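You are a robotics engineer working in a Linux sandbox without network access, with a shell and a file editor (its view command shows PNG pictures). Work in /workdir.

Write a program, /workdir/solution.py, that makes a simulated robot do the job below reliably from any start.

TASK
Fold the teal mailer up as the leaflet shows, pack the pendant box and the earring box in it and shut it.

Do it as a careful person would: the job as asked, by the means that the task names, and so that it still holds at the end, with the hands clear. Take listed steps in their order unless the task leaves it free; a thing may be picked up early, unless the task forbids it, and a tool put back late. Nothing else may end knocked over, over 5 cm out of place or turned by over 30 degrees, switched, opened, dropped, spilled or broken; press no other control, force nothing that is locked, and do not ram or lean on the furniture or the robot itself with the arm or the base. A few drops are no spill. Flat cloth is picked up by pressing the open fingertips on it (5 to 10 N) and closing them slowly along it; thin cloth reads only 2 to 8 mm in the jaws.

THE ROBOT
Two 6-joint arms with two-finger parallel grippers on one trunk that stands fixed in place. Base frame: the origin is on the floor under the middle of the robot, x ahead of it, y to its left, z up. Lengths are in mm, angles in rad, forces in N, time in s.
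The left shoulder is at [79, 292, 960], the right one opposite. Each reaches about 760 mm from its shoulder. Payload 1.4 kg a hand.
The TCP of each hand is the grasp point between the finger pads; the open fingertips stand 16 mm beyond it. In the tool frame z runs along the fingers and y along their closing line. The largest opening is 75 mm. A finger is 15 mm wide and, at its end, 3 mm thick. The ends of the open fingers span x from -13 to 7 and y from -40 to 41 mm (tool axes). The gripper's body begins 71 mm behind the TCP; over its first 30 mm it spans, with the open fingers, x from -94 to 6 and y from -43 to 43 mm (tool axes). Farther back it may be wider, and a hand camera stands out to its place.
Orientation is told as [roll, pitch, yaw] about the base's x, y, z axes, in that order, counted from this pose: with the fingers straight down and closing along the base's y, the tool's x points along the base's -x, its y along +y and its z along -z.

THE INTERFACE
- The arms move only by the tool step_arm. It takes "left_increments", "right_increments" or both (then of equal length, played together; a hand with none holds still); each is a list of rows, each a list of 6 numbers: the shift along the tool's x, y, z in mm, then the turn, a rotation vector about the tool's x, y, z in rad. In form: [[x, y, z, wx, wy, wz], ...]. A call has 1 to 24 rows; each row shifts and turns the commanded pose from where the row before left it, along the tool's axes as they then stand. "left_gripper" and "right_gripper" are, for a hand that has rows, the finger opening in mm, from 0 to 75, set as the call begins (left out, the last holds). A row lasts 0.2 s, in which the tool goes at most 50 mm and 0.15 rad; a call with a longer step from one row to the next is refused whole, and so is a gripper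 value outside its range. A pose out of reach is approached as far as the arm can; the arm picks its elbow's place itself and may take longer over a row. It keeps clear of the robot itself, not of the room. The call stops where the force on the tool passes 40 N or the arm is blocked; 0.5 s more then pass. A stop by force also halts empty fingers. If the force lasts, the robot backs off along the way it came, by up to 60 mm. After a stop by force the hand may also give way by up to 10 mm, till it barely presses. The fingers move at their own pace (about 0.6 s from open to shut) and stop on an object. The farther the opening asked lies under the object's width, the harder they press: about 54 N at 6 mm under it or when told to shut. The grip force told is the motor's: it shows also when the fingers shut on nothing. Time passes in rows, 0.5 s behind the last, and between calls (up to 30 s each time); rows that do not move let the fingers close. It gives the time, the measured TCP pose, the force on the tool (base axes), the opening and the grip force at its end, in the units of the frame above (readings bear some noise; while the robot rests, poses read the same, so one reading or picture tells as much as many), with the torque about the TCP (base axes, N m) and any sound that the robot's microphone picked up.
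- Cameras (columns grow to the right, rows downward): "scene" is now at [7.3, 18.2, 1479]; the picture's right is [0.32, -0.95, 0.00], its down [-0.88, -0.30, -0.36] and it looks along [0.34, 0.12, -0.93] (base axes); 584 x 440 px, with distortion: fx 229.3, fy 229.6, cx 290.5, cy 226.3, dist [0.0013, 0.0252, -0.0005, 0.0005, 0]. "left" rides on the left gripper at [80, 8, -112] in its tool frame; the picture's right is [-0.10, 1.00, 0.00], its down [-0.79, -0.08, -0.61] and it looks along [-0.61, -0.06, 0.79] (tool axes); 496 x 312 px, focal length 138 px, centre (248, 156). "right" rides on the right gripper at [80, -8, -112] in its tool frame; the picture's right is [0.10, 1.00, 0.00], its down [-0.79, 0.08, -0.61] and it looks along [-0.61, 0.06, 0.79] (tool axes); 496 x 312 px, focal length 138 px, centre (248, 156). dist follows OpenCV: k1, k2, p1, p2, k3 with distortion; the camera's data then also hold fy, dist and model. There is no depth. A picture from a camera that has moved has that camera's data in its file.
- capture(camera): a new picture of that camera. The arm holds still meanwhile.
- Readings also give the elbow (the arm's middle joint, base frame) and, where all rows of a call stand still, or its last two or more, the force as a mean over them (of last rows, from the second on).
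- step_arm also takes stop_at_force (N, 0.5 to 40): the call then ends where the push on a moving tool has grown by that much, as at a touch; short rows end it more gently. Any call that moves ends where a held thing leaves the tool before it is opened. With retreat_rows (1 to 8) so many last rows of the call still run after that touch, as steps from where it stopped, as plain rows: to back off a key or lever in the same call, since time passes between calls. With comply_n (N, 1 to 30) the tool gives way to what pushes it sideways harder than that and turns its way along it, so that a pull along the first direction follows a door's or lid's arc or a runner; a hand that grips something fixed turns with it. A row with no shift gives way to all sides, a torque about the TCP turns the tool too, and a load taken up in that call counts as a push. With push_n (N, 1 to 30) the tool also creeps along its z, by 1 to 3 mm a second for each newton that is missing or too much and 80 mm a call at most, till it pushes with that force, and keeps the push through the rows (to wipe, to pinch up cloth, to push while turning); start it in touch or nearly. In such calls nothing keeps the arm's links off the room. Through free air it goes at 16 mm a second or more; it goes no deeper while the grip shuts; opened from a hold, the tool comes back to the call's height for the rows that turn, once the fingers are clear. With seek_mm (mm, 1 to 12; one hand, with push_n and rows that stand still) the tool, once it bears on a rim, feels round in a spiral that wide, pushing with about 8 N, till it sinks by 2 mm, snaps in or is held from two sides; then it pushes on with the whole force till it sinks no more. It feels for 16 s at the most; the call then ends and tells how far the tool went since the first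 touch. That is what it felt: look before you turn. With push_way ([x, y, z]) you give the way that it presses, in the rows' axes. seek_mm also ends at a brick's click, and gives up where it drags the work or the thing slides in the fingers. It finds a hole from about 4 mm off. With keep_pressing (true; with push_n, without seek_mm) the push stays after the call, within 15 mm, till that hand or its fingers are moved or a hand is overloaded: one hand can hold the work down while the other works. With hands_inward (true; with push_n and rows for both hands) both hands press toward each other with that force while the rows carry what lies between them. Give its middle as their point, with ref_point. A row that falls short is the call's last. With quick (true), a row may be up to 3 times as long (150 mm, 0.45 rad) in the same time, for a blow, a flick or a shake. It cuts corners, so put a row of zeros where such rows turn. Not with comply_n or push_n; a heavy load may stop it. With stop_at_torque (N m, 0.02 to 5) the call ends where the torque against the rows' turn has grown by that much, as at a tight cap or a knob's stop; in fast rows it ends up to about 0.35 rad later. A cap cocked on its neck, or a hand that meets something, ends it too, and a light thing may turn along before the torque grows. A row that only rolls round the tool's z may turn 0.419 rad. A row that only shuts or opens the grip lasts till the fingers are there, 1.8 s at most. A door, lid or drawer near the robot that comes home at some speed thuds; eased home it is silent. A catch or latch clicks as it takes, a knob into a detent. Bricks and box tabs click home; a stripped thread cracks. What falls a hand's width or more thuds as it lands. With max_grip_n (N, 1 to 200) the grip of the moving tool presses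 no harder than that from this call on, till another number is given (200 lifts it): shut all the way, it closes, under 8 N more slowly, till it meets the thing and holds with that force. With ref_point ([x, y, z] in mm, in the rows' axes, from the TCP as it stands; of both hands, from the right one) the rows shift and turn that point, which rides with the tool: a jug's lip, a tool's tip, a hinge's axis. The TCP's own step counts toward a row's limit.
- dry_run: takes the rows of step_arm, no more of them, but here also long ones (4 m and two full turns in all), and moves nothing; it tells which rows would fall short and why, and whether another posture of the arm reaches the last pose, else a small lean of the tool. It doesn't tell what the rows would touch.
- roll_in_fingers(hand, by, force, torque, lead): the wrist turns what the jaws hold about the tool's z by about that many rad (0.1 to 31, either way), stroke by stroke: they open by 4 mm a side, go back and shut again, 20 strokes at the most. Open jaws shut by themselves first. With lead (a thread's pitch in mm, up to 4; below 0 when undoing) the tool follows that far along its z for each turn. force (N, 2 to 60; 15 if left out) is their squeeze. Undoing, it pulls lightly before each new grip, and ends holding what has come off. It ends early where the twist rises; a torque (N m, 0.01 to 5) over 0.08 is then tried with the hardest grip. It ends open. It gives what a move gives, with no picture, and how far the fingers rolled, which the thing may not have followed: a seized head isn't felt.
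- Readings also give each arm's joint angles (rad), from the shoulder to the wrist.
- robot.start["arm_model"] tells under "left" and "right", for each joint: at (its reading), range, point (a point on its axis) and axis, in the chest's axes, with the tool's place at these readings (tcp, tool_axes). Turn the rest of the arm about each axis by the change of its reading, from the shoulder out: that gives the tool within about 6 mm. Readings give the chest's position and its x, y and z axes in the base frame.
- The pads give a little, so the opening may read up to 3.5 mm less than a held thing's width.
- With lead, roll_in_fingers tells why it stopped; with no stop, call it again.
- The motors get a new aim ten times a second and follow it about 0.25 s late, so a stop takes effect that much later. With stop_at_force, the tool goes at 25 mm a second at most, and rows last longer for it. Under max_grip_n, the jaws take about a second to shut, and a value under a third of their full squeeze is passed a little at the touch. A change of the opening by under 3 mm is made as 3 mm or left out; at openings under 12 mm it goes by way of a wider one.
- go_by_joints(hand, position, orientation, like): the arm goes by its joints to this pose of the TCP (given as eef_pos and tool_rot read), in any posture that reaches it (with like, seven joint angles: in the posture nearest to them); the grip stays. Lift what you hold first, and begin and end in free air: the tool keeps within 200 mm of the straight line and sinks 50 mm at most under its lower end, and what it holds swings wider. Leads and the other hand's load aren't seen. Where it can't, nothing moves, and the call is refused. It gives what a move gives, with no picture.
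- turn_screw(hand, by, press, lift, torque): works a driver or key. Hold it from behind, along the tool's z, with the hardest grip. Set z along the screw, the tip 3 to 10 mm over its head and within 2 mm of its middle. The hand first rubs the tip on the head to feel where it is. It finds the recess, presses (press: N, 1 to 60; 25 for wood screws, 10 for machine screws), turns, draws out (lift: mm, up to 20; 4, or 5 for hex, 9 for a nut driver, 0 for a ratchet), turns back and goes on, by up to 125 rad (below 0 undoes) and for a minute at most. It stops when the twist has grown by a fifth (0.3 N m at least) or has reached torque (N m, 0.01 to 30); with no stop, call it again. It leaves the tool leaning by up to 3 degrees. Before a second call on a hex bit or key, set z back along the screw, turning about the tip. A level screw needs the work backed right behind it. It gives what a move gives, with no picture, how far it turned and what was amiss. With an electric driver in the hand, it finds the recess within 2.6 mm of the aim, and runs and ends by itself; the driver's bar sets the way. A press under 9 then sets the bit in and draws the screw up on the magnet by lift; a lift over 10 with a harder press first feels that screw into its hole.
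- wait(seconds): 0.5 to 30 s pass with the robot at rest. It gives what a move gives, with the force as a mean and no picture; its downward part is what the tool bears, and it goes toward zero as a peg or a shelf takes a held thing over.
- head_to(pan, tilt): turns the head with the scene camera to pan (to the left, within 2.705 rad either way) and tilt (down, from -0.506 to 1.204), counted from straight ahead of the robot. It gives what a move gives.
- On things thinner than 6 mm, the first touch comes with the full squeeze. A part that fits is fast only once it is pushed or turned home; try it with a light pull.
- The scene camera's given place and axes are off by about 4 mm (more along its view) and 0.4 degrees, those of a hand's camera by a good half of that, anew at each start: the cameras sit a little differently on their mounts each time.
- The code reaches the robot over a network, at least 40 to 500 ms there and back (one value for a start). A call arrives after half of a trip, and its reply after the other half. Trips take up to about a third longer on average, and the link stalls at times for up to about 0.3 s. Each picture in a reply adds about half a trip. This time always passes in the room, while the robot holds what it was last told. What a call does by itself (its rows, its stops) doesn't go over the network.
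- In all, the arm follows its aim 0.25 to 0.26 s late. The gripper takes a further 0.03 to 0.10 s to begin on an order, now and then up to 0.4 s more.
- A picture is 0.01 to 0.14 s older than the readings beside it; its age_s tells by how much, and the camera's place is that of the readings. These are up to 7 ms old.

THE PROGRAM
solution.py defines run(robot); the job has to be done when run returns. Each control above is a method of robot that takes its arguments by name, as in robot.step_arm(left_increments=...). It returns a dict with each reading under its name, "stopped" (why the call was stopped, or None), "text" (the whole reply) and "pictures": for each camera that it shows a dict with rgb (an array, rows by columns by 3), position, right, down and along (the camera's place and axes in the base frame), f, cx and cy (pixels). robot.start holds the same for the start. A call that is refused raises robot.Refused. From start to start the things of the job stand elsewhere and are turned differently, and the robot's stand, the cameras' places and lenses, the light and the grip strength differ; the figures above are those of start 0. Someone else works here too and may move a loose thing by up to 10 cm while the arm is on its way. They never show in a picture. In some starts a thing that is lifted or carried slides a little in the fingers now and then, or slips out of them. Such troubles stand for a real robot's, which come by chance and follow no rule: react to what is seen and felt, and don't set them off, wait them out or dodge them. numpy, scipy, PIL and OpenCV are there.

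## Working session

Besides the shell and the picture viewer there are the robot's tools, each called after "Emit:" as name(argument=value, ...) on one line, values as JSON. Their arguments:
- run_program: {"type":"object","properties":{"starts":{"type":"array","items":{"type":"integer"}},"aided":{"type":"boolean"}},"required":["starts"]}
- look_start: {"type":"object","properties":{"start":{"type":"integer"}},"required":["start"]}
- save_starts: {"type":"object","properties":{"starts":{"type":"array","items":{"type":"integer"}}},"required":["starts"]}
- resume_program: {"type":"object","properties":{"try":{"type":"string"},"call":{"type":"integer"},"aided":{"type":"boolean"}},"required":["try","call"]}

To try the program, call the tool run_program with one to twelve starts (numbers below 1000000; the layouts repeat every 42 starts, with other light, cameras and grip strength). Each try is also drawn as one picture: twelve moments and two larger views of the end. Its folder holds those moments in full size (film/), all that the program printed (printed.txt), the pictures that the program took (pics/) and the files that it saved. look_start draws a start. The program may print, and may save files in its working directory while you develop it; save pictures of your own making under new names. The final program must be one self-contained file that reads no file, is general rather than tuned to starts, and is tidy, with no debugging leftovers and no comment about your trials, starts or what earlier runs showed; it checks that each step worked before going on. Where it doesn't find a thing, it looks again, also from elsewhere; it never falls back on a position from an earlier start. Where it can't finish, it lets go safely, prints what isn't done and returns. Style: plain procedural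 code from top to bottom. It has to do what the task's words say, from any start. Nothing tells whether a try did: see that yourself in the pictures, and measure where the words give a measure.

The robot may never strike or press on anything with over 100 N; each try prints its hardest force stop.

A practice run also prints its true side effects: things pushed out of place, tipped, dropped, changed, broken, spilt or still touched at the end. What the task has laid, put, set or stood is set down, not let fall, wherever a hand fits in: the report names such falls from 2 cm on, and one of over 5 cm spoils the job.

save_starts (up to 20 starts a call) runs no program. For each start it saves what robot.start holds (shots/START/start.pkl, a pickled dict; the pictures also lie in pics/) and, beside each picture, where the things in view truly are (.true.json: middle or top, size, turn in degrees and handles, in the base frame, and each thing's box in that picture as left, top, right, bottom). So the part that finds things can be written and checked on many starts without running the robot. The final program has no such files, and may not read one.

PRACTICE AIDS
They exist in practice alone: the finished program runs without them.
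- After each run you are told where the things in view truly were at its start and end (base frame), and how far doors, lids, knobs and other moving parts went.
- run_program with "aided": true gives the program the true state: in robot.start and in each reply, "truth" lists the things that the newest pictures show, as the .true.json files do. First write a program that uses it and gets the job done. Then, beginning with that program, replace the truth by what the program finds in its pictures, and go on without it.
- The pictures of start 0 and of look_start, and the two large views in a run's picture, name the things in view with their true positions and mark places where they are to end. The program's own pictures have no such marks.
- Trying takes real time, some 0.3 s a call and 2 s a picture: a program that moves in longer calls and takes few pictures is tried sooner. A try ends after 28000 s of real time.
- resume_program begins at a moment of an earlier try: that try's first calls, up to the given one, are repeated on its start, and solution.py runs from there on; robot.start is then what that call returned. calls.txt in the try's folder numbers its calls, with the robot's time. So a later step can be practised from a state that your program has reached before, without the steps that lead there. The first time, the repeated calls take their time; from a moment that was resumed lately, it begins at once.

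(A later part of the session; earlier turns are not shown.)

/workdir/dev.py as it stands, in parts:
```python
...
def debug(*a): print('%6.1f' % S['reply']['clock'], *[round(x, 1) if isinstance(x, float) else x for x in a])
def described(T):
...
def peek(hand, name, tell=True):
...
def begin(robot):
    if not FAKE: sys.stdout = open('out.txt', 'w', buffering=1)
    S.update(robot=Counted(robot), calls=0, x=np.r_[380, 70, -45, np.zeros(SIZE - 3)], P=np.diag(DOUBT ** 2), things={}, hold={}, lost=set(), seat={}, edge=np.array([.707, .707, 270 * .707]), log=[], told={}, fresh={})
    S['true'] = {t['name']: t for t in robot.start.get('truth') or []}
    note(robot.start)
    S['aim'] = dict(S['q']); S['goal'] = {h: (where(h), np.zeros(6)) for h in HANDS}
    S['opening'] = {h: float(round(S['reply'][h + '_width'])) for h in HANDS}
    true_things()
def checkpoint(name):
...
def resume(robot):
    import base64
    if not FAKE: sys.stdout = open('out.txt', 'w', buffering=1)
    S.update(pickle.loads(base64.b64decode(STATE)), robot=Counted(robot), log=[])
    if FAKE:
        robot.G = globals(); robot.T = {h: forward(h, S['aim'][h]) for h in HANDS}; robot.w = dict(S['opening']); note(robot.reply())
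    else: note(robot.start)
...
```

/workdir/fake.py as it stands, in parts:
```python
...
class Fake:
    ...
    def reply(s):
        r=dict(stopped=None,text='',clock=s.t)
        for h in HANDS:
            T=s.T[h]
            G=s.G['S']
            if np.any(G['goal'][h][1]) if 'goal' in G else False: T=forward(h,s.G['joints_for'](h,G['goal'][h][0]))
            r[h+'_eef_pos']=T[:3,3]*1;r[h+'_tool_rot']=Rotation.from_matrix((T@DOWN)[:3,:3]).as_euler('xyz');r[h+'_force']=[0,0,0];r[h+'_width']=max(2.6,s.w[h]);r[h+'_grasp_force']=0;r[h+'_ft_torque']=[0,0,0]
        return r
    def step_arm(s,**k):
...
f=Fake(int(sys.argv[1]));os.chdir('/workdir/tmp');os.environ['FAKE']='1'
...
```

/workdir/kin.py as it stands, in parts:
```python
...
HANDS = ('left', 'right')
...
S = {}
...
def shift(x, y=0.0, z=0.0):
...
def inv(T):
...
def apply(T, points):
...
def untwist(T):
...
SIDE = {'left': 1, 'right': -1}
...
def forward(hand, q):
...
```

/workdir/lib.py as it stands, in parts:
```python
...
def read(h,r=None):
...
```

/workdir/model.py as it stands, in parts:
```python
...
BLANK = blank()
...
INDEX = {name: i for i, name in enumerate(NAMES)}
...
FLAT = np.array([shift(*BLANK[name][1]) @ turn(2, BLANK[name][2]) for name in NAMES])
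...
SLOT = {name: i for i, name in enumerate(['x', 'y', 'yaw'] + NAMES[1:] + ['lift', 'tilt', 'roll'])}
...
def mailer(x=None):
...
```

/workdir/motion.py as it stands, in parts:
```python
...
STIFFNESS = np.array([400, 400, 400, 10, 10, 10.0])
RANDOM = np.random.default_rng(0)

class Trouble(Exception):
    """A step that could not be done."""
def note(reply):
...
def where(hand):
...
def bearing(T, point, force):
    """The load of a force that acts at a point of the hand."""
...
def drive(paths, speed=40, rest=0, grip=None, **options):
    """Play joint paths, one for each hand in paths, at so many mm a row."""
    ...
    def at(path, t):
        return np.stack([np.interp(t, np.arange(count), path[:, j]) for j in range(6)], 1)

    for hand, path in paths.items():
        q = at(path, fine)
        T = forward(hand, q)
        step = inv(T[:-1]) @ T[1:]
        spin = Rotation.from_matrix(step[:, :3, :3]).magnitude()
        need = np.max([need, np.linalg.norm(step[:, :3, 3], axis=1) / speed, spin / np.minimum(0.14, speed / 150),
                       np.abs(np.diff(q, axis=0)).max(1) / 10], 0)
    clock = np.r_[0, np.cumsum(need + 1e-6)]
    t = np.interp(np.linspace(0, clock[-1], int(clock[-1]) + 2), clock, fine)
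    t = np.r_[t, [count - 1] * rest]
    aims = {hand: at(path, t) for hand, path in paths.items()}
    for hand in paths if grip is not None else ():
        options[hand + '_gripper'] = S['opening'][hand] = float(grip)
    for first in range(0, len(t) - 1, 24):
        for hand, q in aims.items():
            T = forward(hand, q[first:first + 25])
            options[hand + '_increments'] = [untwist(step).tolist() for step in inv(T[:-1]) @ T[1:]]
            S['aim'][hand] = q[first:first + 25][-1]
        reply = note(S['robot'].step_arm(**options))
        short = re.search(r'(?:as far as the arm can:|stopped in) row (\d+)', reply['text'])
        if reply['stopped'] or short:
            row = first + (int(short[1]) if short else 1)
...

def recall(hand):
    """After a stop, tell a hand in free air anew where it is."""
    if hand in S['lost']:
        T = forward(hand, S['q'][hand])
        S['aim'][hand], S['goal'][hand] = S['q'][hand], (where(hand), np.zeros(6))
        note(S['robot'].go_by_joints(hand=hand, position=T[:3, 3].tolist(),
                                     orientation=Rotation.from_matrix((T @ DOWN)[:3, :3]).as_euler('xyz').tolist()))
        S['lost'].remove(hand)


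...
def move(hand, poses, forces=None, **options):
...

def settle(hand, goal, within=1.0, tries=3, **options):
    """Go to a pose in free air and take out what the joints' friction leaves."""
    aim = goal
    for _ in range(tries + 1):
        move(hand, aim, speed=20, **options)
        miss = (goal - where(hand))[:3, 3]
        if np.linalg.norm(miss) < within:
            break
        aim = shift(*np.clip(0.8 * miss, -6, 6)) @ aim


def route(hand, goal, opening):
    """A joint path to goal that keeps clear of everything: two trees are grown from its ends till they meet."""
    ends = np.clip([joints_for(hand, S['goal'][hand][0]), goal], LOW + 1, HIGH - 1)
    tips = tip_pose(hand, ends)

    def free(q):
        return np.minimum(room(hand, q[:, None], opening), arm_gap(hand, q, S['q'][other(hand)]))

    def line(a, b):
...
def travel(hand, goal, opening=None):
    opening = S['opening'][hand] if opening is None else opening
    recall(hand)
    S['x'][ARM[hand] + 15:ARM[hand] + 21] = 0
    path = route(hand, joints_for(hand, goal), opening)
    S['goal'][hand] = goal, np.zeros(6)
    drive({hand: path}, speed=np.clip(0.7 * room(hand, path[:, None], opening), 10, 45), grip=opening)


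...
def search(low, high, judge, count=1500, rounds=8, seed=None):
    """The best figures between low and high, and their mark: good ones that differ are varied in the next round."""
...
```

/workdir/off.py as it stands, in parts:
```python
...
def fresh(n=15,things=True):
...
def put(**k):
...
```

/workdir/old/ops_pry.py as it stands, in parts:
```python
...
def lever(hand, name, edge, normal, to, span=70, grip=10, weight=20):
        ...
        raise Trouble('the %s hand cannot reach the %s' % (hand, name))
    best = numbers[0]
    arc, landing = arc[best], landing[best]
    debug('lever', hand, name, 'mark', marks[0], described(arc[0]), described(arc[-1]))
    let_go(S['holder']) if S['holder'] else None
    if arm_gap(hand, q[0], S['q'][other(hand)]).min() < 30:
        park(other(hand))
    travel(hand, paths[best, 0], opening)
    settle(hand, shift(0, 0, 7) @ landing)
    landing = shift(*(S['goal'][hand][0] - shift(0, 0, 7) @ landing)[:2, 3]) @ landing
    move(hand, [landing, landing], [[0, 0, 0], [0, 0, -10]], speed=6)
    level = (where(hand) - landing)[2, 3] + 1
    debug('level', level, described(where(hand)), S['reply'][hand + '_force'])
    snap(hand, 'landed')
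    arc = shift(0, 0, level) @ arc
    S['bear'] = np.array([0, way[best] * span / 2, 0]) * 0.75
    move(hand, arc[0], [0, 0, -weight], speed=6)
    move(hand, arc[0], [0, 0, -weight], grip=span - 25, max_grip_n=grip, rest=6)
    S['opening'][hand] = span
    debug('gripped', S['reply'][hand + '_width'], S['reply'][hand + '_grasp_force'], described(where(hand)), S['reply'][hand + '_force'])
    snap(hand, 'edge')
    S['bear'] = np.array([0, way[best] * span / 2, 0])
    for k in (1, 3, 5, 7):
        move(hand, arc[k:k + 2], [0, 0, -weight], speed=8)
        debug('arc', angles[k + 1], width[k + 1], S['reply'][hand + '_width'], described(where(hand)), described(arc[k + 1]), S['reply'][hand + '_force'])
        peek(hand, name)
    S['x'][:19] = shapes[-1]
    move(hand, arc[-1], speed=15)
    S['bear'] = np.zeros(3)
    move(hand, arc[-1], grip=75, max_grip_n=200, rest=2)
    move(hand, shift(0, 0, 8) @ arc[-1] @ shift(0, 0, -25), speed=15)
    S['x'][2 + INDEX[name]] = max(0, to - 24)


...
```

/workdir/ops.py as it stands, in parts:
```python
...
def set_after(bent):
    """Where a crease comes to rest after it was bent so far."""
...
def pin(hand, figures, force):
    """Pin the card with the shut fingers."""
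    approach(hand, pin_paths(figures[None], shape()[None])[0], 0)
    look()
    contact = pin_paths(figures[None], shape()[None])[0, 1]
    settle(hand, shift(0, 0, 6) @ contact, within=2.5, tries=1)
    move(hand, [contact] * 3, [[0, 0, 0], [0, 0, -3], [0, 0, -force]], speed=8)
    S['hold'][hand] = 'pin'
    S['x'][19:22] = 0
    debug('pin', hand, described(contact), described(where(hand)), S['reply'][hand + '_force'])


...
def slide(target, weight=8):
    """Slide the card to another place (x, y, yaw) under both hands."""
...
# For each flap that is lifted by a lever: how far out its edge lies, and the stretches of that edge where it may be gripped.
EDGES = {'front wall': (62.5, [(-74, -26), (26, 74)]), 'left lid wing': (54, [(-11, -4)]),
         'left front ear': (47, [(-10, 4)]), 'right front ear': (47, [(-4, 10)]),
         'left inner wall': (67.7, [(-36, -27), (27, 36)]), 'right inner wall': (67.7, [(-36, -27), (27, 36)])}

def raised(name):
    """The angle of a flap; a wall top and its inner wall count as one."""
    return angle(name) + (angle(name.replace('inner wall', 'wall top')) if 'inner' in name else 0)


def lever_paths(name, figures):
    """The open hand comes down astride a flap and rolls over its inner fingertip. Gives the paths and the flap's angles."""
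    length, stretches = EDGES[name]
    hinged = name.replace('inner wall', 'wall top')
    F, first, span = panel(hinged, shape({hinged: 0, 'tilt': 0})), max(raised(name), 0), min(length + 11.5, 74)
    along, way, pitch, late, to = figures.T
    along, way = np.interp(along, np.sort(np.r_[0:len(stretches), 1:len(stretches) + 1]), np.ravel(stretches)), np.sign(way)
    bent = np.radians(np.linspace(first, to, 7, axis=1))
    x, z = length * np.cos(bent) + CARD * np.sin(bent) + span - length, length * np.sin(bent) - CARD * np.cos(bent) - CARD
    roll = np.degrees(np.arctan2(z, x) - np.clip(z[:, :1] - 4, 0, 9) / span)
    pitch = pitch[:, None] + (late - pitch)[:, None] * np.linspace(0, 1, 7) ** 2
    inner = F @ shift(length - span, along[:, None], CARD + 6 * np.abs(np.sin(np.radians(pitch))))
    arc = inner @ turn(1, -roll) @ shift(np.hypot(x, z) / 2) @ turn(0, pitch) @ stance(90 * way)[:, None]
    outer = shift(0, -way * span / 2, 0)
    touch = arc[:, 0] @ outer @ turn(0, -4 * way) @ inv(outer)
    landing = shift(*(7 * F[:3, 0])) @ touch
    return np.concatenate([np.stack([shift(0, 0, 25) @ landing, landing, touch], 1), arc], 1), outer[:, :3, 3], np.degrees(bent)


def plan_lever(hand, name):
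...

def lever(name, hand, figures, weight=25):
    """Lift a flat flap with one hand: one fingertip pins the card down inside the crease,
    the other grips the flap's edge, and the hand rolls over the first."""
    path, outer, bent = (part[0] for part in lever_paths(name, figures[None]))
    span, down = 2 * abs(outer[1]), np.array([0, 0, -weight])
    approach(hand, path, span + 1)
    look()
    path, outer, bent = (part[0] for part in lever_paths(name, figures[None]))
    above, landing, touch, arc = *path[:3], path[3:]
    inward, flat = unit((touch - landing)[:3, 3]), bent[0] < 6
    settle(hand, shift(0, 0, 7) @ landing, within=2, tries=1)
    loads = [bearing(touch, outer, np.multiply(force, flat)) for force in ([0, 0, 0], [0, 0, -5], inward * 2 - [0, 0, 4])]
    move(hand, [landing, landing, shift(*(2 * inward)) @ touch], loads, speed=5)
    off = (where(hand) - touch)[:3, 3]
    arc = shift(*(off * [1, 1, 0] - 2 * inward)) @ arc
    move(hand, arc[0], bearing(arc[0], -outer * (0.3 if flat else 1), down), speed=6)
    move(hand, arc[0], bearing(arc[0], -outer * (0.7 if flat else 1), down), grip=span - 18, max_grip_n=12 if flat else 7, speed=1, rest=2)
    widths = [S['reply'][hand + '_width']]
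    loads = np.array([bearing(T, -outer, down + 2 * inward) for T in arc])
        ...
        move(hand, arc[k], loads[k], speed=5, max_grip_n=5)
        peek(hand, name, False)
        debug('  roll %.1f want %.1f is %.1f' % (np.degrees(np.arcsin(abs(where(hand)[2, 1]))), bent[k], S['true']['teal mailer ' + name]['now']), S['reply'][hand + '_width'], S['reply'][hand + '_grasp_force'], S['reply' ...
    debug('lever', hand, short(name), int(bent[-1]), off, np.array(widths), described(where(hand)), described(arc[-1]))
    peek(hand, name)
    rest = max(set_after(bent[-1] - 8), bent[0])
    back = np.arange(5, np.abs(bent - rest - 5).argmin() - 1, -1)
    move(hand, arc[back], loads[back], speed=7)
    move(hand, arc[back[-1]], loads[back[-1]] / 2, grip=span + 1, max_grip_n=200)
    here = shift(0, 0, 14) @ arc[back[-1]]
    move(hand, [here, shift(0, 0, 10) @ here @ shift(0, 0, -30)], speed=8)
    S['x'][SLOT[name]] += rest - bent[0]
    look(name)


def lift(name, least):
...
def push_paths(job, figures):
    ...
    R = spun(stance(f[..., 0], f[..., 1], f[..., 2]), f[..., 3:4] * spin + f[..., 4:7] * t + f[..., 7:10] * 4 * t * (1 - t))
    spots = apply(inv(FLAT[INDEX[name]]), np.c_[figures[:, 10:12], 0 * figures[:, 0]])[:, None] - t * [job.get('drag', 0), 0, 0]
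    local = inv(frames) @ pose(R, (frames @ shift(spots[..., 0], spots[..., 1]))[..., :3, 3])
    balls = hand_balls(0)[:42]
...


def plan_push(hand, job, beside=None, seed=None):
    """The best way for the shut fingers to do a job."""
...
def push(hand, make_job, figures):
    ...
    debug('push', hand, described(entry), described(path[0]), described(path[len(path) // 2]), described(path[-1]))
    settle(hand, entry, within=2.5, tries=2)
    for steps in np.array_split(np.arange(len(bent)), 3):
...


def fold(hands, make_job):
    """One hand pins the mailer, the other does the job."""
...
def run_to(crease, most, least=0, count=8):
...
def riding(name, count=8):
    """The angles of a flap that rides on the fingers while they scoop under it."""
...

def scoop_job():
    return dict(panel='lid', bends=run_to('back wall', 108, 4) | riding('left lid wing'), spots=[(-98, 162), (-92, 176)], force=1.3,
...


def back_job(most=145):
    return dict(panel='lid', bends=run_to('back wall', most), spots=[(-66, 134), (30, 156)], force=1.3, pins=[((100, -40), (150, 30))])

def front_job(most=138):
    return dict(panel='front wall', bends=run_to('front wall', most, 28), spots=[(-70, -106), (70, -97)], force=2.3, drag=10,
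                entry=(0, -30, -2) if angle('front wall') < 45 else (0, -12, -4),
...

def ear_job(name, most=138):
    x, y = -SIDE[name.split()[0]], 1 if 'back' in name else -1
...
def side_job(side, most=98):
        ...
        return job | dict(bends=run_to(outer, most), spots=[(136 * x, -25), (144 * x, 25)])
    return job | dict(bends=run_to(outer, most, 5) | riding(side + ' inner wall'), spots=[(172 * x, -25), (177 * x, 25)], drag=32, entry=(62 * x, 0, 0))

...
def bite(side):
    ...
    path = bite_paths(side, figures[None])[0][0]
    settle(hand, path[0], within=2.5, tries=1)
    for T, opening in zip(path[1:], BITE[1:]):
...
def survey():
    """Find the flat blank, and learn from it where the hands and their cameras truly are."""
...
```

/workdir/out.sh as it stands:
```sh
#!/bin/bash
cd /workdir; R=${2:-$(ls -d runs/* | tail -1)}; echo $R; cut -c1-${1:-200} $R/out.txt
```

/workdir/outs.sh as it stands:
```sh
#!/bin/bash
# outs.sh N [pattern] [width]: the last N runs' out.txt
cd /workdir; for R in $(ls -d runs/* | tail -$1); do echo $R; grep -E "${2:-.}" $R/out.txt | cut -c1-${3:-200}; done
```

```bash
cd /workdir
python3 - <<'E'
s=open('motion.py').read()
s=s.replace("""RANDOM = np""","""FRICTION = np.array([0.12, 0.22, 0.22, 0.55, 0.7, 0.55])  # degrees by which a moving joint trails its aim
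RANDOM = np""")
s=s.replace("np.minimum(0.14, speed / 150)","np.minimum(0.115, speed / 150)").replace("10, 45), grip","10, 40), grip")
old=s[s.index("    for first in range(0, len(t) - 1, 24):"):s.index("def recall(hand)")]
new='''    sent = {hand: [S['sent'][hand]] for hand in paths}
    for hand, q in aims.items():
        for aim, step in zip(q[1:], np.diff(q, axis=0)):
            S['trail'][hand] = np.clip(S['trail'][hand] + 3 * step, -FRICTION, FRICTION)
            sent[hand].append(aim + S['trail'][hand] + S['bias'][hand])
    for first in range(0, len(t) - 1, 24):
        for hand, q in sent.items():
            T = forward(hand, np.array(q[first:first + 25]))
            options[hand + '_increments'] = [untwist(step).tolist() for step in inv(T[:-1]) @ T[1:]]
            S['aim'][hand], S['sent'][hand] = aims[hand][first:first + 25][-1], q[first:first + 25][-1]
        reply = note(S['robot'].step_arm(**options))
        short = re.search(r'(?:as far as the arm can:|stopped in) row (\\d+)', reply['text'])
        if reply['stopped'] or short:
            row = first + (int(short[1]) if short else 1)
            S['lost'].update(aims)
            for hand, q in sent.items():
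                S['aim'][hand] = S['sent'][hand] = S['q'][hand] if reply['stopped'] else q[row - 1]
            debug('stopped:', reply['stopped'], [l for l in reply['text'].split('\\n') if 'reach' in l])
            if 'held thing' in str(reply['stopped']):
                return drive({hand: q[row:] for hand, q in aims.items()}, speed.min())
            S['goal'].update({hand: (where(hand), np.zeros(6)) for hand in aims})
            raise Trouble('a hand met something' if reply['stopped'] else 'a pose was out of reach')


'''
s=s.replace(old,new)
s=s.replace("""        S['aim'][hand], S['goal'][hand] = S['q'][hand], (where(hand), np.zeros(6))
""","""        S['aim'][hand] = S['sent'][hand] = S['q'][hand]
        S['goal'][hand] = where(hand), np.zeros(6)
""")
old=s[s.index("def settle("):s.index("def route(")]
new='''def settle(hand, goal, within=1.5, tries=2, **options):
    """Go to a pose in free air and learn what the joints fall short by."""
    move(hand, goal, speed=20, **options)
    debug('settle', (goal - where(hand))[:3, 3], S['bias'][hand] * 10) if S.get('verbose') else 0
    for _ in range(tries):
        if np.linalg.norm((goal - where(hand))[:3, 3]) > within:
            S['bias'][hand] = np.clip(S['bias'][hand] + 0.6 * (S['aim'][hand] - S['q'][hand]), -2 * FRICTION - 0.2, 2 * FRICTION + 0.2)
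            move(hand, goal)
            debug('   then', (goal - where(hand))[:3, 3]) if S.get('verbose') else 0


'''
s=s.replace(old,new)
open('motion.py','w').write(s)

s=open('dev.py').read()
s=s.replace("    S['aim'] = dict(S['q']);","    S['aim'] = dict(S['q']); S['sent'] = dict(S['q']); S['trail'] = {h: np.zeros(6) for h in HANDS}; S['bias'] = {h: np.zeros(6) for h in HANDS};")
s=s.replace("forward(h, S['aim'][h]) for h in HANDS}; robot.w","forward(h, S['sent'][h]) for h in HANDS}; robot.w")
open('dev.py','w').write(s)
s=open('fake.py').read()
s=s.replace("""            r[h+'_eef_pos']""","""            elif 'aim' in G: T=forward(h,G['aim'][h])
            r[h+'_eef_pos']""")
open('fake.py','w').write(s)

s=open('ops.py').read()
old=s[s.index("    settle(hand, shift(0, 0, 7) @ landing"):s.index("    here = shift(0, 0, 14) @ arc[back[-1]]")]
new='''    settle(hand, shift(0, 0, 7) @ landing)
    sunk = shift(0, 0, -3 * flat)
    move(hand, [sunk @ landing, shift(*(3 * inward)) @ sunk @ touch], speed=4)
    off = (where(hand) - touch)[:3, 3]
    arc = shift(*(off * [1, 1, 0])) @ arc
    move(hand, arc[0], bearing(arc[0], -outer * (0.3 if flat else 1), down), speed=6)
    grip = EDGES[name][0] + 4 - 7 * ('inner' in name)
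    move(hand, arc[0], bearing(arc[0], -outer * (0.7 if flat else 1), down), grip=grip, speed=3)
    widths = [S['reply'][hand + '_width'], S['reply'][hand + '_grasp_force']]
    loads = np.array([bearing(T, -outer, down + inward) for T in arc])
    for part in (slice(1, 4), slice(4, 7)):
        move(hand, arc[part], loads[part], speed=6)
        widths += [S['reply'][hand + '_width'], S['reply'][hand + '_grasp_force']]
    debug('lever', hand, short(name), int(bent[-1]), off @ mailer()[:3, :3], np.array(widths), (where(hand) - arc[-1])[:3, 3] @ mailer()[:3, :3])
    peek(hand, name)
    rest = max(set_after(bent[-1] - 4), bent[0])
    back = np.arange(5, np.abs(bent - rest - 5).argmin() - 1, -1)
    move(hand, arc[back], loads[back], speed=7)
    move(hand, arc[back[-1]], loads[back[-1]] / 2, grip=span + 1)
'''
s=s.replace(old,new)
s=s.replace("settle(hand, shift(0, 0, 6) @ contact, within=2.5, tries=1)","settle(hand, shift(0, 0, 6) @ contact, tries=1)").replace("settle(hand, entry, within=2.5, tries=2)","settle(hand, entry)").replace("settle(hand, path[0], within=2.5, tries=1)","settle(hand, path[0])")
s=s.replace("    debug('pin', hand, described(contact), described(where(hand)), S['reply'][hand + '_force'])\n","    debug('pin', hand, described(where(hand)))\n")
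open('ops.py','w').write(s)
E
cat > x2.py <<'E'
from dev import *
def job(robot):
    begin(robot); S['cheat'] = True; S['verbose'] = True
    survey()
    slide((392, 85, -68))
    checkpoint('a')
    for n in ('right inner wall', 'left inner wall', 'left lid wing', 'front wall'):
        mark, hand, figures = max((plan_lever(hand, n) for hand in HANDS), key=lambda plan: plan[0])
        debug(n, mark)
        lever(n, hand, figures)
    checkpoint('b')
E
./mk.sh kin.py model.py motion.py vision.py ops.py dev.py x2.py; python3 fake.py 15 2>&1 | grep -v settle | cut -c1-190
```

```text
   0.0 slide [392.  85. -68.] [419.   65.  -71.5] 1.9 14.8 14.8
   6.1 pin right (127 -27 3|y166 l0>-70)
  11.8 pin left (-110 33 3|y69 l0>62)
  18.8 CHECKPOINT a call 13
  18.8 right inner wall 12.9
  34.4 lever right riw 49 [-3. -0. -3.] [64.7  0.  64.7  0.  64.7  0. ] [-0.  0. -0.]
  39.9 left inner wall 12.9
  56.3 lever left liw 49 [ 3.  0. -3.] [64.7  0.  64.7  0.  64.7  0. ] [ 0.  0. -0.]
  62.2 left lid wing 9.6
  74.5 lever left llw 46 [ 3. -0. -3.] [58.  0. 58.  0. 58.  0.] [-0. -0.  0.]
  80.2 front wall 13.0
  94.7 lever left fw 50 [-0.  3. -3.] [66.5  0.  66.5  0.  66.5  0. ] [-0. -0. -0.]
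 100.6 CHECKPOINT b call 56
 100.6 END real 13 cpu 14
calls 54 cpu 14
```

Emit:
run_program(starts=[15,57], aided=true)

```text
start 15: the program ran to its end; ended at 151 s after 114 calls; force stops 1, the hardest at 40 N; side effects: parcel is still touched; picture: runs/055_start15/film.png
truly, at the start (base frame, mm): teal mailer middle [446.0, 45.0, 741.0], turned -75.0 degrees; pendant box middle [646.0, -106.0, 762.0], turned -159.0 degrees; teal mailer inside top [450.0, 46.0, 743.0], turned -75.0 degrees; earring box middle [674.0, -192.0, 761.0], turned -159.0 degrees; teal mailer left inner wall middle [398.0, 233.0, 741.0], turned to -0.0 degrees (shut 90.0, open 0.0); mailer leaflet middle [601.0, 436.0, 873.0], turned -47.0 degrees; teal mailer left wall top middle [406.0, 200.0, 741.0], turned to -0.0 degrees (shut 90.0, open 0.0); teal mailer left outer wall middle [415.0, 166.0, 741.0], turned to -0.0 degrees (shut 90.0, open 0.0); teal mailer left front ear middle [339.0, 133.0, 741.0], turned to -0.0 degrees (shut 90.0, open 0.0); teal mailer left back ear middle [497.0, 175.0, 741.0], turned to 0.0 degrees (shut 90.0, open 0.0)
truly, at the end (base frame, mm): teal mailer middle [406.0, 65.0, 742.0], turned -72.0 degrees; pendant box middle [646.0, -106.0, 762.0], turned -159.0 degrees; teal mailer inside top [410.0, 67.0, 743.0], turned -72.0 degrees; earring box middle [674.0, -192.0, 761.0], turned -159.0 degrees; teal mailer front wall middle [328.0, 39.0, 742.0], turned to 0.5 degrees (shut 90.0, open 0.0); teal mailer left front ear middle [294.0, 147.0, 742.0], turned to 0.5 degrees (shut 90.0, open 0.0); teal mailer left outer wall middle [367.0, 184.0, 742.0], turned to 0.2 degrees (shut 90.0, open 0.0); teal mailer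 left wall top middle [356.0, 217.0, 742.0], turned to 1.0 degrees (shut 90.0, open 0.0); teal mailer right front ear middle [364.0, -67.0, 742.0], turned to 0.2 degrees (shut 90.0, open 0.0); teal mailer left inner wall middle [346.0, 248.0, 751.0], turned to 16.5 degrees (shut 90.0, open 0.0); teal mailer back wall middle [485.0, 91.0, 742.0], turned to -0.0 degrees (shut 90.0, open 0.0); teal mailer left back ear middle [449.0, 198.0, 742.0], turned to 0.6 degrees (shut 90.0, open 0.0); teal mailer right outer wall middle [446.0, -53.0, 742.0], turned to 0.3 degrees (shut 90.0, open 0.0); teal mailer right wall top middle [457.0, -86.0, 742.0], turned to 0.7 degrees (shut 90.0, open 0.0); teal mailer right back ear middle [519.0, -16.0, 742.0], turned to 0.3 degrees (shut 90.0, open 0.0); teal mailer lid middle [563.0, 117.0, 742.0], turned to 0.0 degrees (shut 90.0, open 0.0)
truly, parts that move: teal mailer left inner wall turns from 90 (shut) to 0 (open) degrees: -0 at the start, -0.2 to 40.2 on the way, 16.5 at the end; teal mailer left wall top turns from 90 (shut) to 0 (open) degrees: -0 at the start, -0 to 12 on the way, 1 at the end; teal mailer left outer wall turns from 90 (shut) to 0 (open) degrees: -0 at the start, -0.2 to 0.3 on the way, 0.2 at the end; teal mailer left front ear turns from 90 (shut) to 0 (open) degrees: -0 at the start, -0 to 0.5 on the way, 0.5 at the end; teal mailer left back ear turns from 90 (shut) to 0 (open) degrees: 0 at the start, 0 to 0.6 on the way, 0.6 at the end; teal mailer back wall turns from 90 (shut) to 0 (open) degrees: -0 at the start, -0.1 to 0.1 on the way, -0 at the end; teal mailer front wall turns from 90 (shut) to 0 (open) degrees: 0 at the start, 0 to 0.5 on the way, 0.5 at the end; teal mailer left lid wing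 turns from 90 (shut) to 0 (open) degrees: 0 at the start, 0 to 31.3 on the way, 10.1 at the end

start 57: the program ran to its end; ended at 161 s after 120 calls; force stops 0; side effects: none; picture: runs/055_start57/film.png
truly, at the start (base frame, mm): teal mailer middle [446.0, 45.0, 741.0], turned -75.0 degrees; pendant box middle [646.0, -106.0, 762.0], turned -159.0 degrees; teal mailer inside top [450.0, 46.0, 743.0], turned -75.0 degrees; earring box middle [674.0, -192.0, 761.0], turned -159.0 degrees; teal mailer left front ear middle [339.0, 133.0, 741.0], turned to -0.0 degrees (shut 90.0, open 0.0); teal mailer front wall middle [366.0, 24.0, 741.0], turned to 0.0 degrees (shut 90.0, open 0.0); teal mailer left outer wall middle [415.0, 166.0, 741.0], turned to -0.0 degrees (shut 90.0, open 0.0); teal mailer left wall top middle [406.0, 200.0, 741.0], turned to -0.0 degrees (shut 90.0, open 0.0); teal mailer left inner wall middle [398.0, 233.0, 741.0], turned to -0.0 degrees (shut 90.0, open 0.0); teal mailer left back ear middle [497.0, 175.0, 741.0], turned to 0.0 degrees (shut 90.0, open 0.0); teal mailer right front ear middle [396.0, -84.0, 741.0], turned to -0.0 degrees (shut 90.0, open 0.0); teal mailer back wall middle [527.0, 66.0, 741.0], turned to -0.0 degrees (shut 90.0, open 0.0); teal mailer right outer wall middle [478.0, -76.0, 741.0], turned to -0.0 degrees (shut 90.0, open 0.0); teal mailer left lid wing middle [579.0, 188.0, 741.0], turned to 0.0 degrees (shut 90.0, open 0.0); teal mailer right wall top middle [487.0, -110.0, 741.0], turned to -0.0 degrees (shut 90.0, open 0.0); teal mailer right back ear middle [554.0, -43.0, 741.0], turned to 0.0 degrees (shut 90.0, open 0.0)
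truly, at the end (base frame, mm): teal mailer middle [399.0, 72.0, 742.0], turned -70.0 degrees; pendant box middle [646.0, -106.0, 762.0], turned -159.0 degrees; teal mailer inside top [403.0, 73.0, 743.0], turned -70.0 degrees; earring box middle [674.0, -192.0, 761.0], turned -159.0 degrees; teal mailer front wall middle [321.0, 44.0, 742.0], turned to 0.3 degrees (shut 90.0, open 0.0); teal mailer left front ear middle [284.0, 150.0, 742.0], turned to 0.1 degrees (shut 90.0, open 0.0); teal mailer left outer wall middle [356.0, 189.0, 742.0], turned to 0.1 degrees (shut 90.0, open 0.0); teal mailer left wall top middle [344.0, 222.0, 742.0], turned to 1.1 degrees (shut 90.0, open 0.0); teal mailer left inner wall middle [333.0, 253.0, 751.0], turned to 16.5 degrees (shut 90.0, open 0.0); teal mailer back wall middle [477.0, 100.0, 742.0], turned to 0.0 degrees (shut 90.0, open 0.0); teal mailer left back ear middle [437.0, 205.0, 742.0], turned to 0.3 degrees (shut 90.0, open 0.0); teal mailer right front ear middle [360.0, -62.0, 742.0], turned to 0.0 degrees (shut 90.0, open 0.0); teal mailer right outer wall middle [441.0, -46.0, 742.0], turned to 0.0 degrees (shut 90.0, open 0.0); teal mailer right back ear middle [514.0, -6.0, 742.0], turned to 0.1 degrees (shut 90.0, open 0.0); teal mailer right wall top middle [453.0, -79.0, 742.0], turned to 0.9 degrees (shut 90.0, open 0.0); teal mailer left lid wing middle [518.0, 225.0, 749.0], turned to 18.3 degrees (shut 90.0, open 0.0)
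truly, parts that move: teal mailer left front ear turns from 90 (shut) to 0 (open) degrees: -0 at the start, -0 to 0.1 on the way, 0.1 at the end; teal mailer front wall turns from 90 (shut) to 0 (open) degrees: 0 at the start, 0 to 0.3 on the way, 0.3 at the end; teal mailer left outer wall turns from 90 (shut) to 0 (open) degrees: -0 at the start, -0.2 to 0.1 on the way, 0.1 at the end; teal mailer left wall top turns from 90 (shut) to 0 (open) degrees: -0 at the start, -0 to 11.8 on the way, 1.1 at the end; teal mailer left inner wall turns from 90 (shut) to 0 (open) degrees: -0 at the start, -0 to 39.8 on the way, 16.5 at the end; teal mailer left back ear turns from 90 (shut) to 0 (open) degrees: 0 at the start, 0 to 0.3 on the way, 0.3 at the end; teal mailer right front ear turns from 90 (shut) to 0 (open) degrees: -0 at the start, -0.1 to -0 on the way, 0 at the end; teal mailer back wall turns from 90 (shut) to 0 (open) degrees: -0 at the start, -0.1 to 0.1 on the way, 0 at the end
```

```bash
cd /workdir && ./outs.sh 2 'lever|peek|WRONG|stopped|Error|Trouble|look.*(iw|fw|lw)|settle|then|CHECK|wall|wing'
```

```text
runs/055_start15
  49.9 settle [ 0.2  0.4 -0.8] [0. 0. 0. 0. 0. 0.]
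  53.5 settle [-0.5 -1.5 -0.6] [0. 0. 0. 0. 0. 0.]
  54.3    then [-0.6 -1.4  1.4]
  64.4 CHECKPOINT a call 45
  64.4 right inner wall 12.7
  73.1 settle [ 2.   0.8 -1.8] [0. 0. 0. 0. 0. 0.]
  73.9    then [-0.3 -0.4  1.7]
  74.7    then [-0.3 -0.6  1.3]
  83.3 lever right riw 50 [ 4.4  1.1 -0.4] [67.7 16.3 66.6 10.  64.5  0.1] [-2.7  0.8 -3.2]
         peek rwt 12 riw 39
  88.5   look 216/221 rwt 1 riw 16  
  88.5 left inner wall 12.5
  97.9 settle [ 2.3  0.3 -0.3] [-0.3  0.9 -0.6  0.2  2.4 -0.7]
  98.7    then [-0.8  0.7  1.7]
  99.4    then [-1.9  1.3  1.5]
 108.5 lever left liw 50 [ 2.2  0.3 -1.5] [66.9 14.3 65.8  8.8 63.8  0.1] [ 2.5  2.7 -4.7]
         peek lwt 12 liw 40 at 403,70,742,-71 t0
 114.7   look 177/188 lwt 1 liw 17 at 407,67,742,-72 t0 off [-5.   3.5  0. ] 
 114.7 left lid wing 3.5
 121.6 settle [-2.6  1.5 -1.9] [-2.2 -0.9 -1.3  0.6 -2.9 -0.3]
 122.4    then [-1.6 -0.  -0.1]
 123.2    then [-2.9 -1.  -0.1]
 130.9 lever left llw 36 [ 1.5 -0.5 -1.1] [58.6  4.6 58.1  1.4 57.3  0. ] [ 0.8 -3.7 -6.5]
         peek llw 31
 136.4   look 177/186 llw 10  
 136.4 front wall 12.3
 145.2 settle [ 4.5 -3.1 -0.1] [ 1.2 -0.3  0.9  3.3  4.  -1.6]
 146.0    then [1.2 0.6 1. ]
 146.8    then [0.6 0.9 0.9]
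 150.8 stopped: stopped in row 2 (left hand): the force on the tool passed its limit at 40 N (the readings are from after the stop); the commanded pose is now the measured one []
    lever(n, hand, figures)
  File "solution.py", line 1053, in lever
    raise Trouble('a hand met something' if reply['stopped'] else 'a pose was out of reach')
<run_path>.Trouble: a hand met something
runs/055_start57
  41.3 settle [2.1 1.6 0.9] [0. 0. 0. 0. 0. 0.]
  42.1    then [-1.4  0.9  1.8]
  47.9 settle [ 0.7 -1.5 -0.3] [0. 0. 0. 0. 0. 0.]
  48.7    then [-0.3 -0.2  0.8]
  58.9 CHECKPOINT a call 44
  58.9 right inner wall 13.1
  68.2 settle [-0.2  1.1 -0.6] [-0.8  1.6 -4.   1.5 -2.6 -0.3]
  77.1 lever right riw 49 [ 5.   1.4 -1.4] [66.9 11.5 66.   6.5 64.2  0. ] [-3.4  0.3 -4.3]
         peek rwt 14 riw 36
  83.0   look 224/236 rwt 1 riw 14  
  83.0 left inner wall 12.7
  92.8 settle [ 3.4 -0.4  1. ] [-0.3 -0.1  0.4 -2.1  1.4  0.5]
  93.6    then [-2.4  0.   1.7]
  94.4    then [-1.3  0.8  1.3]
 103.8 lever left liw 49 [-4.6 -1.8 -0.5] [67.5 15.3 66.6  9.9 64.5  0. ] [ 4.2  1.8 -3.1]
         peek lwt 12 liw 40
 110.2   look 202/209 lwt 1 liw 16 at 397,74,742,-70 t0  
 110.2 left lid wing 7.1
 117.0 settle [ 1.2  2.1 -2.4] [-2.7 -1.3 -3.3  3.6 -2.5 -2.4]
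 117.8    then [-1.1  0.2  0.3]
 126.3 lever left llw 46 [ 1.8  1.4 -0.9] [59.7  9.6 58.8  4.8 57.   0.1] [ 2.7 -2.  -6.1]
         peek llw 42
 132.4   look 190/196 llw 18  
 132.4 front wall 12.5
 141.6 settle [ 2.3 -1.   0.1] [ 0.1  0.2 -2.4  0.1  0.6 -2. ]
 142.4    then [-0.4  2.2  0.7]
 143.2    then [0.4 0.7 1.1]
 152.5 lever left fw 49 [-0.2 -5.1 -0.2] [66.6  1.5 65.4  0.1 64.5  0. ] [ 4.2  1.5 -2.5]
         peek at 396,72,741,-70 t0
 160.7 CHECKPOINT b call 120
```

```bash
cd /workdir
python3 - <<'E'
s=open('ops.py').read()
old=s[s.index("    sunk = shift(0, 0, -3 * flat)"):s.index("    debug('lever', hand, short(name)")]
new='''    sunk = shift(0, 0, -1.5 * flat)
    move(hand, [sunk @ landing, shift(*(3 * inward)) @ sunk @ touch], speed=4)
    off = (where(hand) - touch)[:3, 3]
    arc = shift(*(off * [1, 1, 0])) @ arc
    move(hand, arc[0], bearing(arc[0], -outer * (0.3 if flat else 1), down), speed=6)
    move(hand, arc[0], bearing(arc[0], -outer * (0.7 if flat else 1), down), grip=span - 24, max_grip_n=11 if flat else 8, speed=1, rest=2)
    widths = [S['reply'][hand + '_width'], S['reply'][hand + '_grasp_force']]
    loads = np.array([bearing(T, -outer, down + inward) for T in arc])
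    for part in (slice(1, 4), slice(4, 7)):
        move(hand, arc[part], loads[part], speed=5, max_grip_n=7)
        widths += [S['reply'][hand + '_width'], S['reply'][hand + '_grasp_force']]
'''
s=s.replace(old,new).replace("weight=25","weight=22").replace("loads[back[-1]] / 2, grip=span + 1)","loads[back[-1]] / 2, grip=span + 1, max_grip_n=200)")
s=s.replace("min(length + 11.5, 74)","min(length + 16, 74)").replace("{'front wall': (62.5, [(-74, -26), (26, 74)]), 'left lid wing'","{'left lid wing'")
old=s[s.index("def front_job("):s.index("def ear_job(")]
new='''def front_scoop_job(side):
    x = -SIDE[side]
    return dict(panel='front wall', bends=run_to('front wall', 75, 4) | riding(side + ' front ear'), spots=[(95 * x, -102), (99 * x, -96)], force=2.3,
                entry=(52 * x, 0, 0), inward=(-14 * x, 0), pins=[((-60, -20), (60, 35))])


'''+old
s=s.replace(old,new)
s=s.replace("""    spots = apply(inv(FLAT[INDEX[name]]), np.c_[figures[:, 10:12], 0 * figures[:, 0]])[:, None] - t * [job.get('drag', 0), 0, 0]
""","""    spots = f[..., 10:12] + t ** 0.7 * job.get('inward', (0, 0))
    spots = apply(inv(FLAT[INDEX[name]]), np.concatenate([spots, 0 * spots[..., :1]], -1))
""")
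s=s.replace("force=2.3, drag=10,","force=2.3, inward=(0, 10),").replace("drag=32,","inward=(-32 * x, 0),")
open('ops.py','w').write(s)
E
cat > x1.py <<'E'
from dev import *
def job(robot):
    begin(robot); S['cheat'] = True
    survey()
    slide((392, 85, -68))
    for n in ('right inner wall', 'left inner wall', 'left lid wing', 'right front ear'): lift(n, 13)
    checkpoint('a')
    fold(['right'], lambda: front_scoop_job('right'))
    fold(['left'], scoop_job)
    fold(['left'], back_job)
    fold(HANDS, front_job)
    checkpoint('b')
E
./mk.sh kin.py model.py motion.py vision.py ops.py dev.py x1.py; python3 fake.py 15 2>&1 | grep -v pushed | cut -c1-190
```

```text
   0.0 slide [392.  85. -68.] [419.   65.  -71.5] 1.9 14.8 14.8
   6.1 pin right (127 -27 3|y166 l0>-70)
  11.8 pin left (-110 33 3|y69 l0>62)
  35.2 lever right riw 49 [-3.   0.  -1.5] [50.  0. 50.  0. 50.  0.] [-0. -0.  0.]
  58.3 lever left liw 49 [ 3.  -0.  -1.5] [50.  0. 50.  0. 50.  0.] [0. 0. 0.]
  77.1 lever left llw 46 [ 3.  -0.  -1.5] [46.  0. 46.  0. 46.  0.] [ 0. -0.  0.]
 102.8 lever left rfe 50 [-3.  -0.  -1.5] [39.  0. 39.  0. 39.  0.] [ 0. -0.  0.]
 108.7 CHECKPOINT a call 56
 108.7 plan right front wall push 8.5 pin 14.4
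 118.3 pin left (-0 11 4|y94 l5>147)
 122.8 push right (148 -102 5|y16 l46>-54) (96 -102 5|y16 l46>-54) (87 -91 33|y33 l58>-38) (82 -73 48|y49 l54>-37)
 135.3 plan left lid push 9.4 pin 13.2
 152.8 pin right (-8 -20 5|y-160 l26>-53)
 157.3 push left (-149 167 5|y115 l62>-152) (-97 167 5|y115 l62>-152) (-97 110 101|y88 l74>-166) (-97 23 114|y86 l61>-169)
 172.8 plan left lid push 9.8 pin 13.1
 186.0 pin right (130 -9 6|y31 l31>-32)
 189.3 push left (-66 119 74|y115 l65>158) (-66 109 80|y115 l65>158) (-66 28 95|y89 l45>157) (-66 -25 61|y70 l57>153)
 203.4 plan left front wall push 9.7 pin 5.6
 203.4 plan right front wall push 8.3 pin 12.6
 213.1 pin left (-119 11 6|y142 l28>-170)
 218.6 push right (59 -132 23|y158 l46>-40) (59 -102 25|y158 l46>-40) (59 -51 49|y163 l43>-28) (59 -20 34|y140 l39>-8)
 233.6 CHECKPOINT b call 111
 233.6 END real 72 cpu 72
calls 110 cpu 73
```

Emit:
run_program(starts=[15], aided=true)

```text
start 15: the program ran to its end; ended at 138 s after 102 calls; force stops 0; side effects: none; picture: runs/056_start15/film.png
truly, at the start (base frame, mm): teal mailer middle [446.0, 45.0, 741.0], turned -75.0 degrees; pendant box middle [646.0, -106.0, 762.0], turned -159.0 degrees; teal mailer inside top [450.0, 46.0, 743.0], turned -75.0 degrees; earring box middle [674.0, -192.0, 761.0], turned -159.0 degrees; teal mailer left inner wall middle [398.0, 233.0, 741.0], turned to -0.0 degrees (shut 90.0, open 0.0); mailer leaflet middle [601.0, 436.0, 873.0], turned -47.0 degrees; teal mailer left wall top middle [406.0, 200.0, 741.0], turned to -0.0 degrees (shut 90.0, open 0.0); teal mailer left outer wall middle [415.0, 166.0, 741.0], turned to -0.0 degrees (shut 90.0, open 0.0); teal mailer left front ear middle [339.0, 133.0,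 741.0], turned to -0.0 degrees (shut 90.0, open 0.0); teal mailer left back ear middle [497.0, 175.0, 741.0], turned to 0.0 degrees (shut 90.0, open 0.0)
truly, at the end (base frame, mm): teal mailer middle [404.0, 66.0, 742.0], turned -72.0 degrees; pendant box middle [646.0, -106.0, 762.0], turned -159.0 degrees; teal mailer inside top [408.0, 68.0, 743.0], turned -72.0 degrees; earring box middle [674.0, -192.0, 761.0], turned -159.0 degrees; teal mailer left lid wing middle [527.0, 217.0, 744.0], turned to 6.7 degrees (shut 90.0, open 0.0); teal mailer left back ear middle [447.0, 199.0, 742.0], turned to 0.2 degrees (shut 90.0, open 0.0); teal mailer lid middle [561.0, 118.0, 741.0], turned to 0.0 degrees (shut 90.0, open 0.0); teal mailer back wall middle [483.0, 92.0, 742.0], turned to -0.1 degrees (shut 90.0, open 0.0); teal mailer tuck flap middle [634.0, 142.0, 742.0], turned to 0.3 degrees (shut 90.0, open 0.0); teal mailer left outer wall middle [365.0, 185.0, 742.0], turned to 0.2 degrees (shut 90.0, open 0.0); teal mailer left wall top middle [354.0, 218.0, 742.0], turned to -1.3 degrees (shut 90.0, open 0.0); teal mailer left inner wall middle [344.0, 250.0, 749.0], turned to 14.3 degrees (shut 90.0, open 0.0); teal mailer right lid wing middle [593.0, 18.0, 742.0], turned to 0.2 degrees (shut 90.0, open 0.0); teal mailer right back ear middle [517.0, -15.0, 742.0], turned to 0.1 degrees (shut 90.0, open 0.0); mailer leaflet middle [601.0, 436.0, 873.0], turned -47.0 degrees; teal mailer left front ear middle [292.0, 148.0, 742.0], turned to 0.1 degrees (shut 90.0, open 0.0)
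truly, parts that move: teal mailer left inner wall turns from 90 (shut) to 0 (open) degrees: -0 at the start, -0.1 to 45.7 on the way, 14.3 at the end; teal mailer left wall top turns from 90 (shut) to 0 (open) degrees: -0 at the start, -4.7 to 12.7 on the way, -1.3 at the end; teal mailer left outer wall turns from 90 (shut) to 0 (open) degrees: -0 at the start, -1.6 to 0.2 on the way, 0.2 at the end; teal mailer left front ear turns from 90 (shut) to 0 (open) degrees: -0 at the start, -0 to 0.2 on the way, 0.1 at the end; teal mailer left back ear turns from 90 (shut) to 0 (open) degrees: 0 at the start, 0 to 0.2 on the way, 0.2 at the end; teal mailer back wall turns from 90 (shut) to 0 (open) degrees: -0 at the start, -0.2 to 0.1 on the way, -0.1 at the end; teal mailer front wall turns from 90 (shut) to 0 (open) degrees: 0 at the start, 0 to 0.2 on the way, 0.2 at the end; teal mailer left lid wing turns from 90 (shut) to 0 (open) degrees: 0 at the start, 0 to 18.5 on the way, 6.7 at the end
```

```bash
cd /workdir && ./out.sh | tail -n +9
```

```text
  54.8   look 221/231 at 398,78,741,-71 t0  
  66.2   look 266/272  off [-1.7  2.6 -0. ] 
  79.0 lever right riw 49 [4.4 0.7 0.7] [67.4 10.4 66.6  6.5 58.9  5.3] [-0.6  0.7 -4. ]
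         peek rwt 2 riw 45 at 396,79,742,-70 t0
  84.2   look 215/220 rwt -1 riw 14 at 397,82,742,-71 t0  
 105.2 lever left liw 49 [ 1.   0.9 -1.4] [73.9 12.2 69.1  5.7 62.2  5.2] [ 1.1  1.8 -5.2]
         peek lwt 6 liw 46
 107.2 stopped: stopped in row 5 (left hand): the held thing left the tool; the commanded pose is now the measured one []
 113.4   look 175/190 lwt -1 liw 14 at 405,67,742,-71 t0 off [-4.3  4.8 -0.8] WRONG lfe 22(0)
 132.4 lever left llw 38 [2.1 2.2 0.2] [69.1  7.2 65.6  6.6 45.   0.2] [ 6.8 -4.4 -9.9]
         peek llw 7
 137.3   look 176/185   WRONG llw 12(7)
Traceback (most recent call last):
  File "solution.py", line 1388, in run
    try: job(robot)
         ~~~^^^^^^^
  File "solution.py", line 1397, in job
    for n in ('right inner wall', 'left inner wall', 'left lid wing', 'right front ear'): lift(n, 13)
                                                                                          ~~~~^^^^^^^
  File "solution.py", line 1076, in lift
    raise Trouble('no hand can reach the ' + name)
<run_path>.Trouble: no hand can reach the left lid wing
 137.3 END real 140 cpu 21
```

```bash
cd /workdir
python3 - <<'E'
s=open('ops.py').read()
old=s[s.index("    rest = max(set_after(bent[-1] - 4), bent[0])"):s.index("    S['x'][SLOT[name]] += rest - bent[0]")]
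new='''    move(hand, shift(0, 0, 5) @ arc[-1], grip=span + 1, max_grip_n=200, speed=12)
    move(hand, shift(0, 0, 20) @ arc[-1] @ shift(0, 0, -25), speed=20)
    rest = max(set_after(bent[-1] - 4), bent[0])
'''
s=s.replace(old,new)
old=s[s.index("EDGES = {"):s.index("def raised(")]
s=s.replace(old,"""EDGES = {'left front ear': (47, [(-10, 4)]), 'right front ear': (47, [(-4, 10)]), 'left back ear': (47, [(-4, 10)]), 'right back ear': (47, [(-10, 4)]),
         'left inner wall': (67.7, [(-36, -27), (27, 36)]), 'right inner wall': (67.7, [(-36, -27), (27, 36)])}


""")
s=s.replace("spots = f[..., 10:12] + t ** 0.7 * job.get('inward', (0, 0))","spots = f[..., 10:12] + np.minimum(job.get('soon', 1) * t, 1) * job.get('inward', (0, 0))")
old=s[s.index("def scoop_job("):s.index("def back_job(")]
s=s.replace(old,'''def scoop_job(ear, most):
    x, y, wall = -SIDE[ear.split()[0]], 1 if 'back' in ear else -1, BLANK[ear][0]
    return dict(panel=wall, bends=run_to(wall, most, 4) | riding(ear), spots=[(100 * x, 98 * y), (100 * x, 104 * y)], force=2.7,
                entry=(48 * x, 0, 0), inward=(-18 * x, 0), soon=4, flank=12, pins=[((-60, -15 * y - 20), (60, -15 * y + 20))])


''')
old=s[s.index("def front_scoop_job("):s.index("def front_job(")]
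s=s.replace(old,'')
open('ops.py','w').write(s)
E
cat > tmp/s2.py <<'E'
import sys; sys.path.insert(0,'/workdir')
from off import *
fresh(15,things=False)
for p in eval(sys.argv[1]):
    S['x'][:22]=0; put(x=p[0],y=p[1],yaw=p[2],liw=20,riw=20); o=[]
    for e in ('left back ear','right back ear','left front ear','right front ear'):
        S['x'][SLOT[e]]=0; h=e.split()[0]
        a=max(plan_lever(k,e)[0] for k in HANDS); S['x'][SLOT[e]]=19
        o.append('%s %.0f/'%(short(e),a)+'/'.join('%.0f'%plan_push(h,scoop_job(e,m))[0] for m in ((105,145) if 'back' in e else (80,138)))); S['x'][SLOT[e]]=0
    print(p,' '.join(o),flush=True)
E
(python3 tmp/s2.py "[(400,80,-73),(410,90,-88),(430,40,-75)]" & python3 tmp/s2.py "[(400,60,-55),(380,40,-80),(420,20,-40)]"; wait)
```

```text
(400, 80, -73) lbe 12/4/-2 rbe -63/-2/5 lfe 8/-15/-11 rfe 13/8/9
(400, 60, -55) lbe 12/3/-0 rbe -767/-30/-26 lfe -23/-13/-13 rfe 13/11/12
(410, 90, -88) lbe 13/1/7 rbe -171/4/5 lfe 13/3/7 rfe 13/1/6
(380, 40, -80) lbe 12/1/5 rbe 8/1/-1 lfe -10/-20/-7 rfe 13/3/5
(430, 40, -75) lbe 11/6/6 rbe -386/-12/-12 lfe 13/-10/3 rfe 13/10/9
(420, 20, -40) lbe 11/-3/-3 rbe -347/-39/-38 lfe 12/-9/-10 rfe 13/12/12
```

```bash
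cd /workdir && cat > x1.py <<'E'
from dev import *
def job(robot):
    begin(robot); S['cheat'] = True
    survey()
    slide((405, 70, -73))
    for n in ('right inner wall', 'left inner wall', 'left back ear', 'right front ear'): lift(n, 13)
    checkpoint('a')
    fold(['right'], lambda: scoop_job('right front ear', 138))
    checkpoint('b')
    fold(['left'], lambda: scoop_job('left back ear', 105))
    fold(['left'], back_job)
    checkpoint('c')
E
./mk.sh kin.py model.py motion.py vision.py ops.py dev.py x1.py; python3 fake.py 15 2>&1 | grep -v pushed | cut -c1-190
```

```text
   0.0 slide [405.  70. -73.] [425.5  57.5 -74. ] 4.1 14.8 14.8
   6.7 pin right (138 -37 3|y-169 l0>162)
  12.6 pin left (-106 75 3|y130 l0>40)
  38.2 lever right riw 50 [-3.  -0.  -1.5] [50.  0. 50.  0. 50.  0.] [-0.  0.  0.]
  59.6 lever left liw 50 [ 3.   0.  -1.5] [50.  0. 50.  0. 50.  0.] [-0.  0. -0.]
  76.5 lever left lbe 48 [ 3.  -0.  -1.5] [39.  0. 39.  0. 39.  0.] [0. 0. 0.]
  96.9 lever right rfe 50 [-3.   0.  -1.5] [39.  0. 39.  0. 39.  0.] [-0.  0. -0.]
  99.7 CHECKPOINT a call 52
  99.7 plan right front wall push 9.0 pin 13.6
 109.7 pin left (-3 14 4|y81 l23>170)
 113.6 push right (148 -104 6|y-179 l44>-39) (100 -104 6|y-179 l44>-39) (82 -65 52|y-163 l36>-52) (82 -14 39|y172 l48>-68)
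 129.0 CHECKPOINT b call 65
 129.0 plan left back wall push 2.9 pin 5.2
 140.8 pin right (-10 -14 6|y-172 l29>-42)
 144.5 push left (-148 99 5|y99 l62>-175) (-100 99 5|y99 l62>-175) (-82 82 39|y102 l74>-174) (-82 48 49|y106 l82>-172)
 156.2 plan left lid push 5.1 pin 12.9
 169.4 pin right (139 -9 5|y54 l28>-6)
 172.7 push left (-24 120 70|y106 l77>163) (-24 110 76|y106 l77>163) (-24 30 94|y87 l51>157) (-24 -24 58|y93 l38>140)
 187.9 CHECKPOINT c call 94
 187.9 END real 49 cpu 49
calls 93 cpu 49
```

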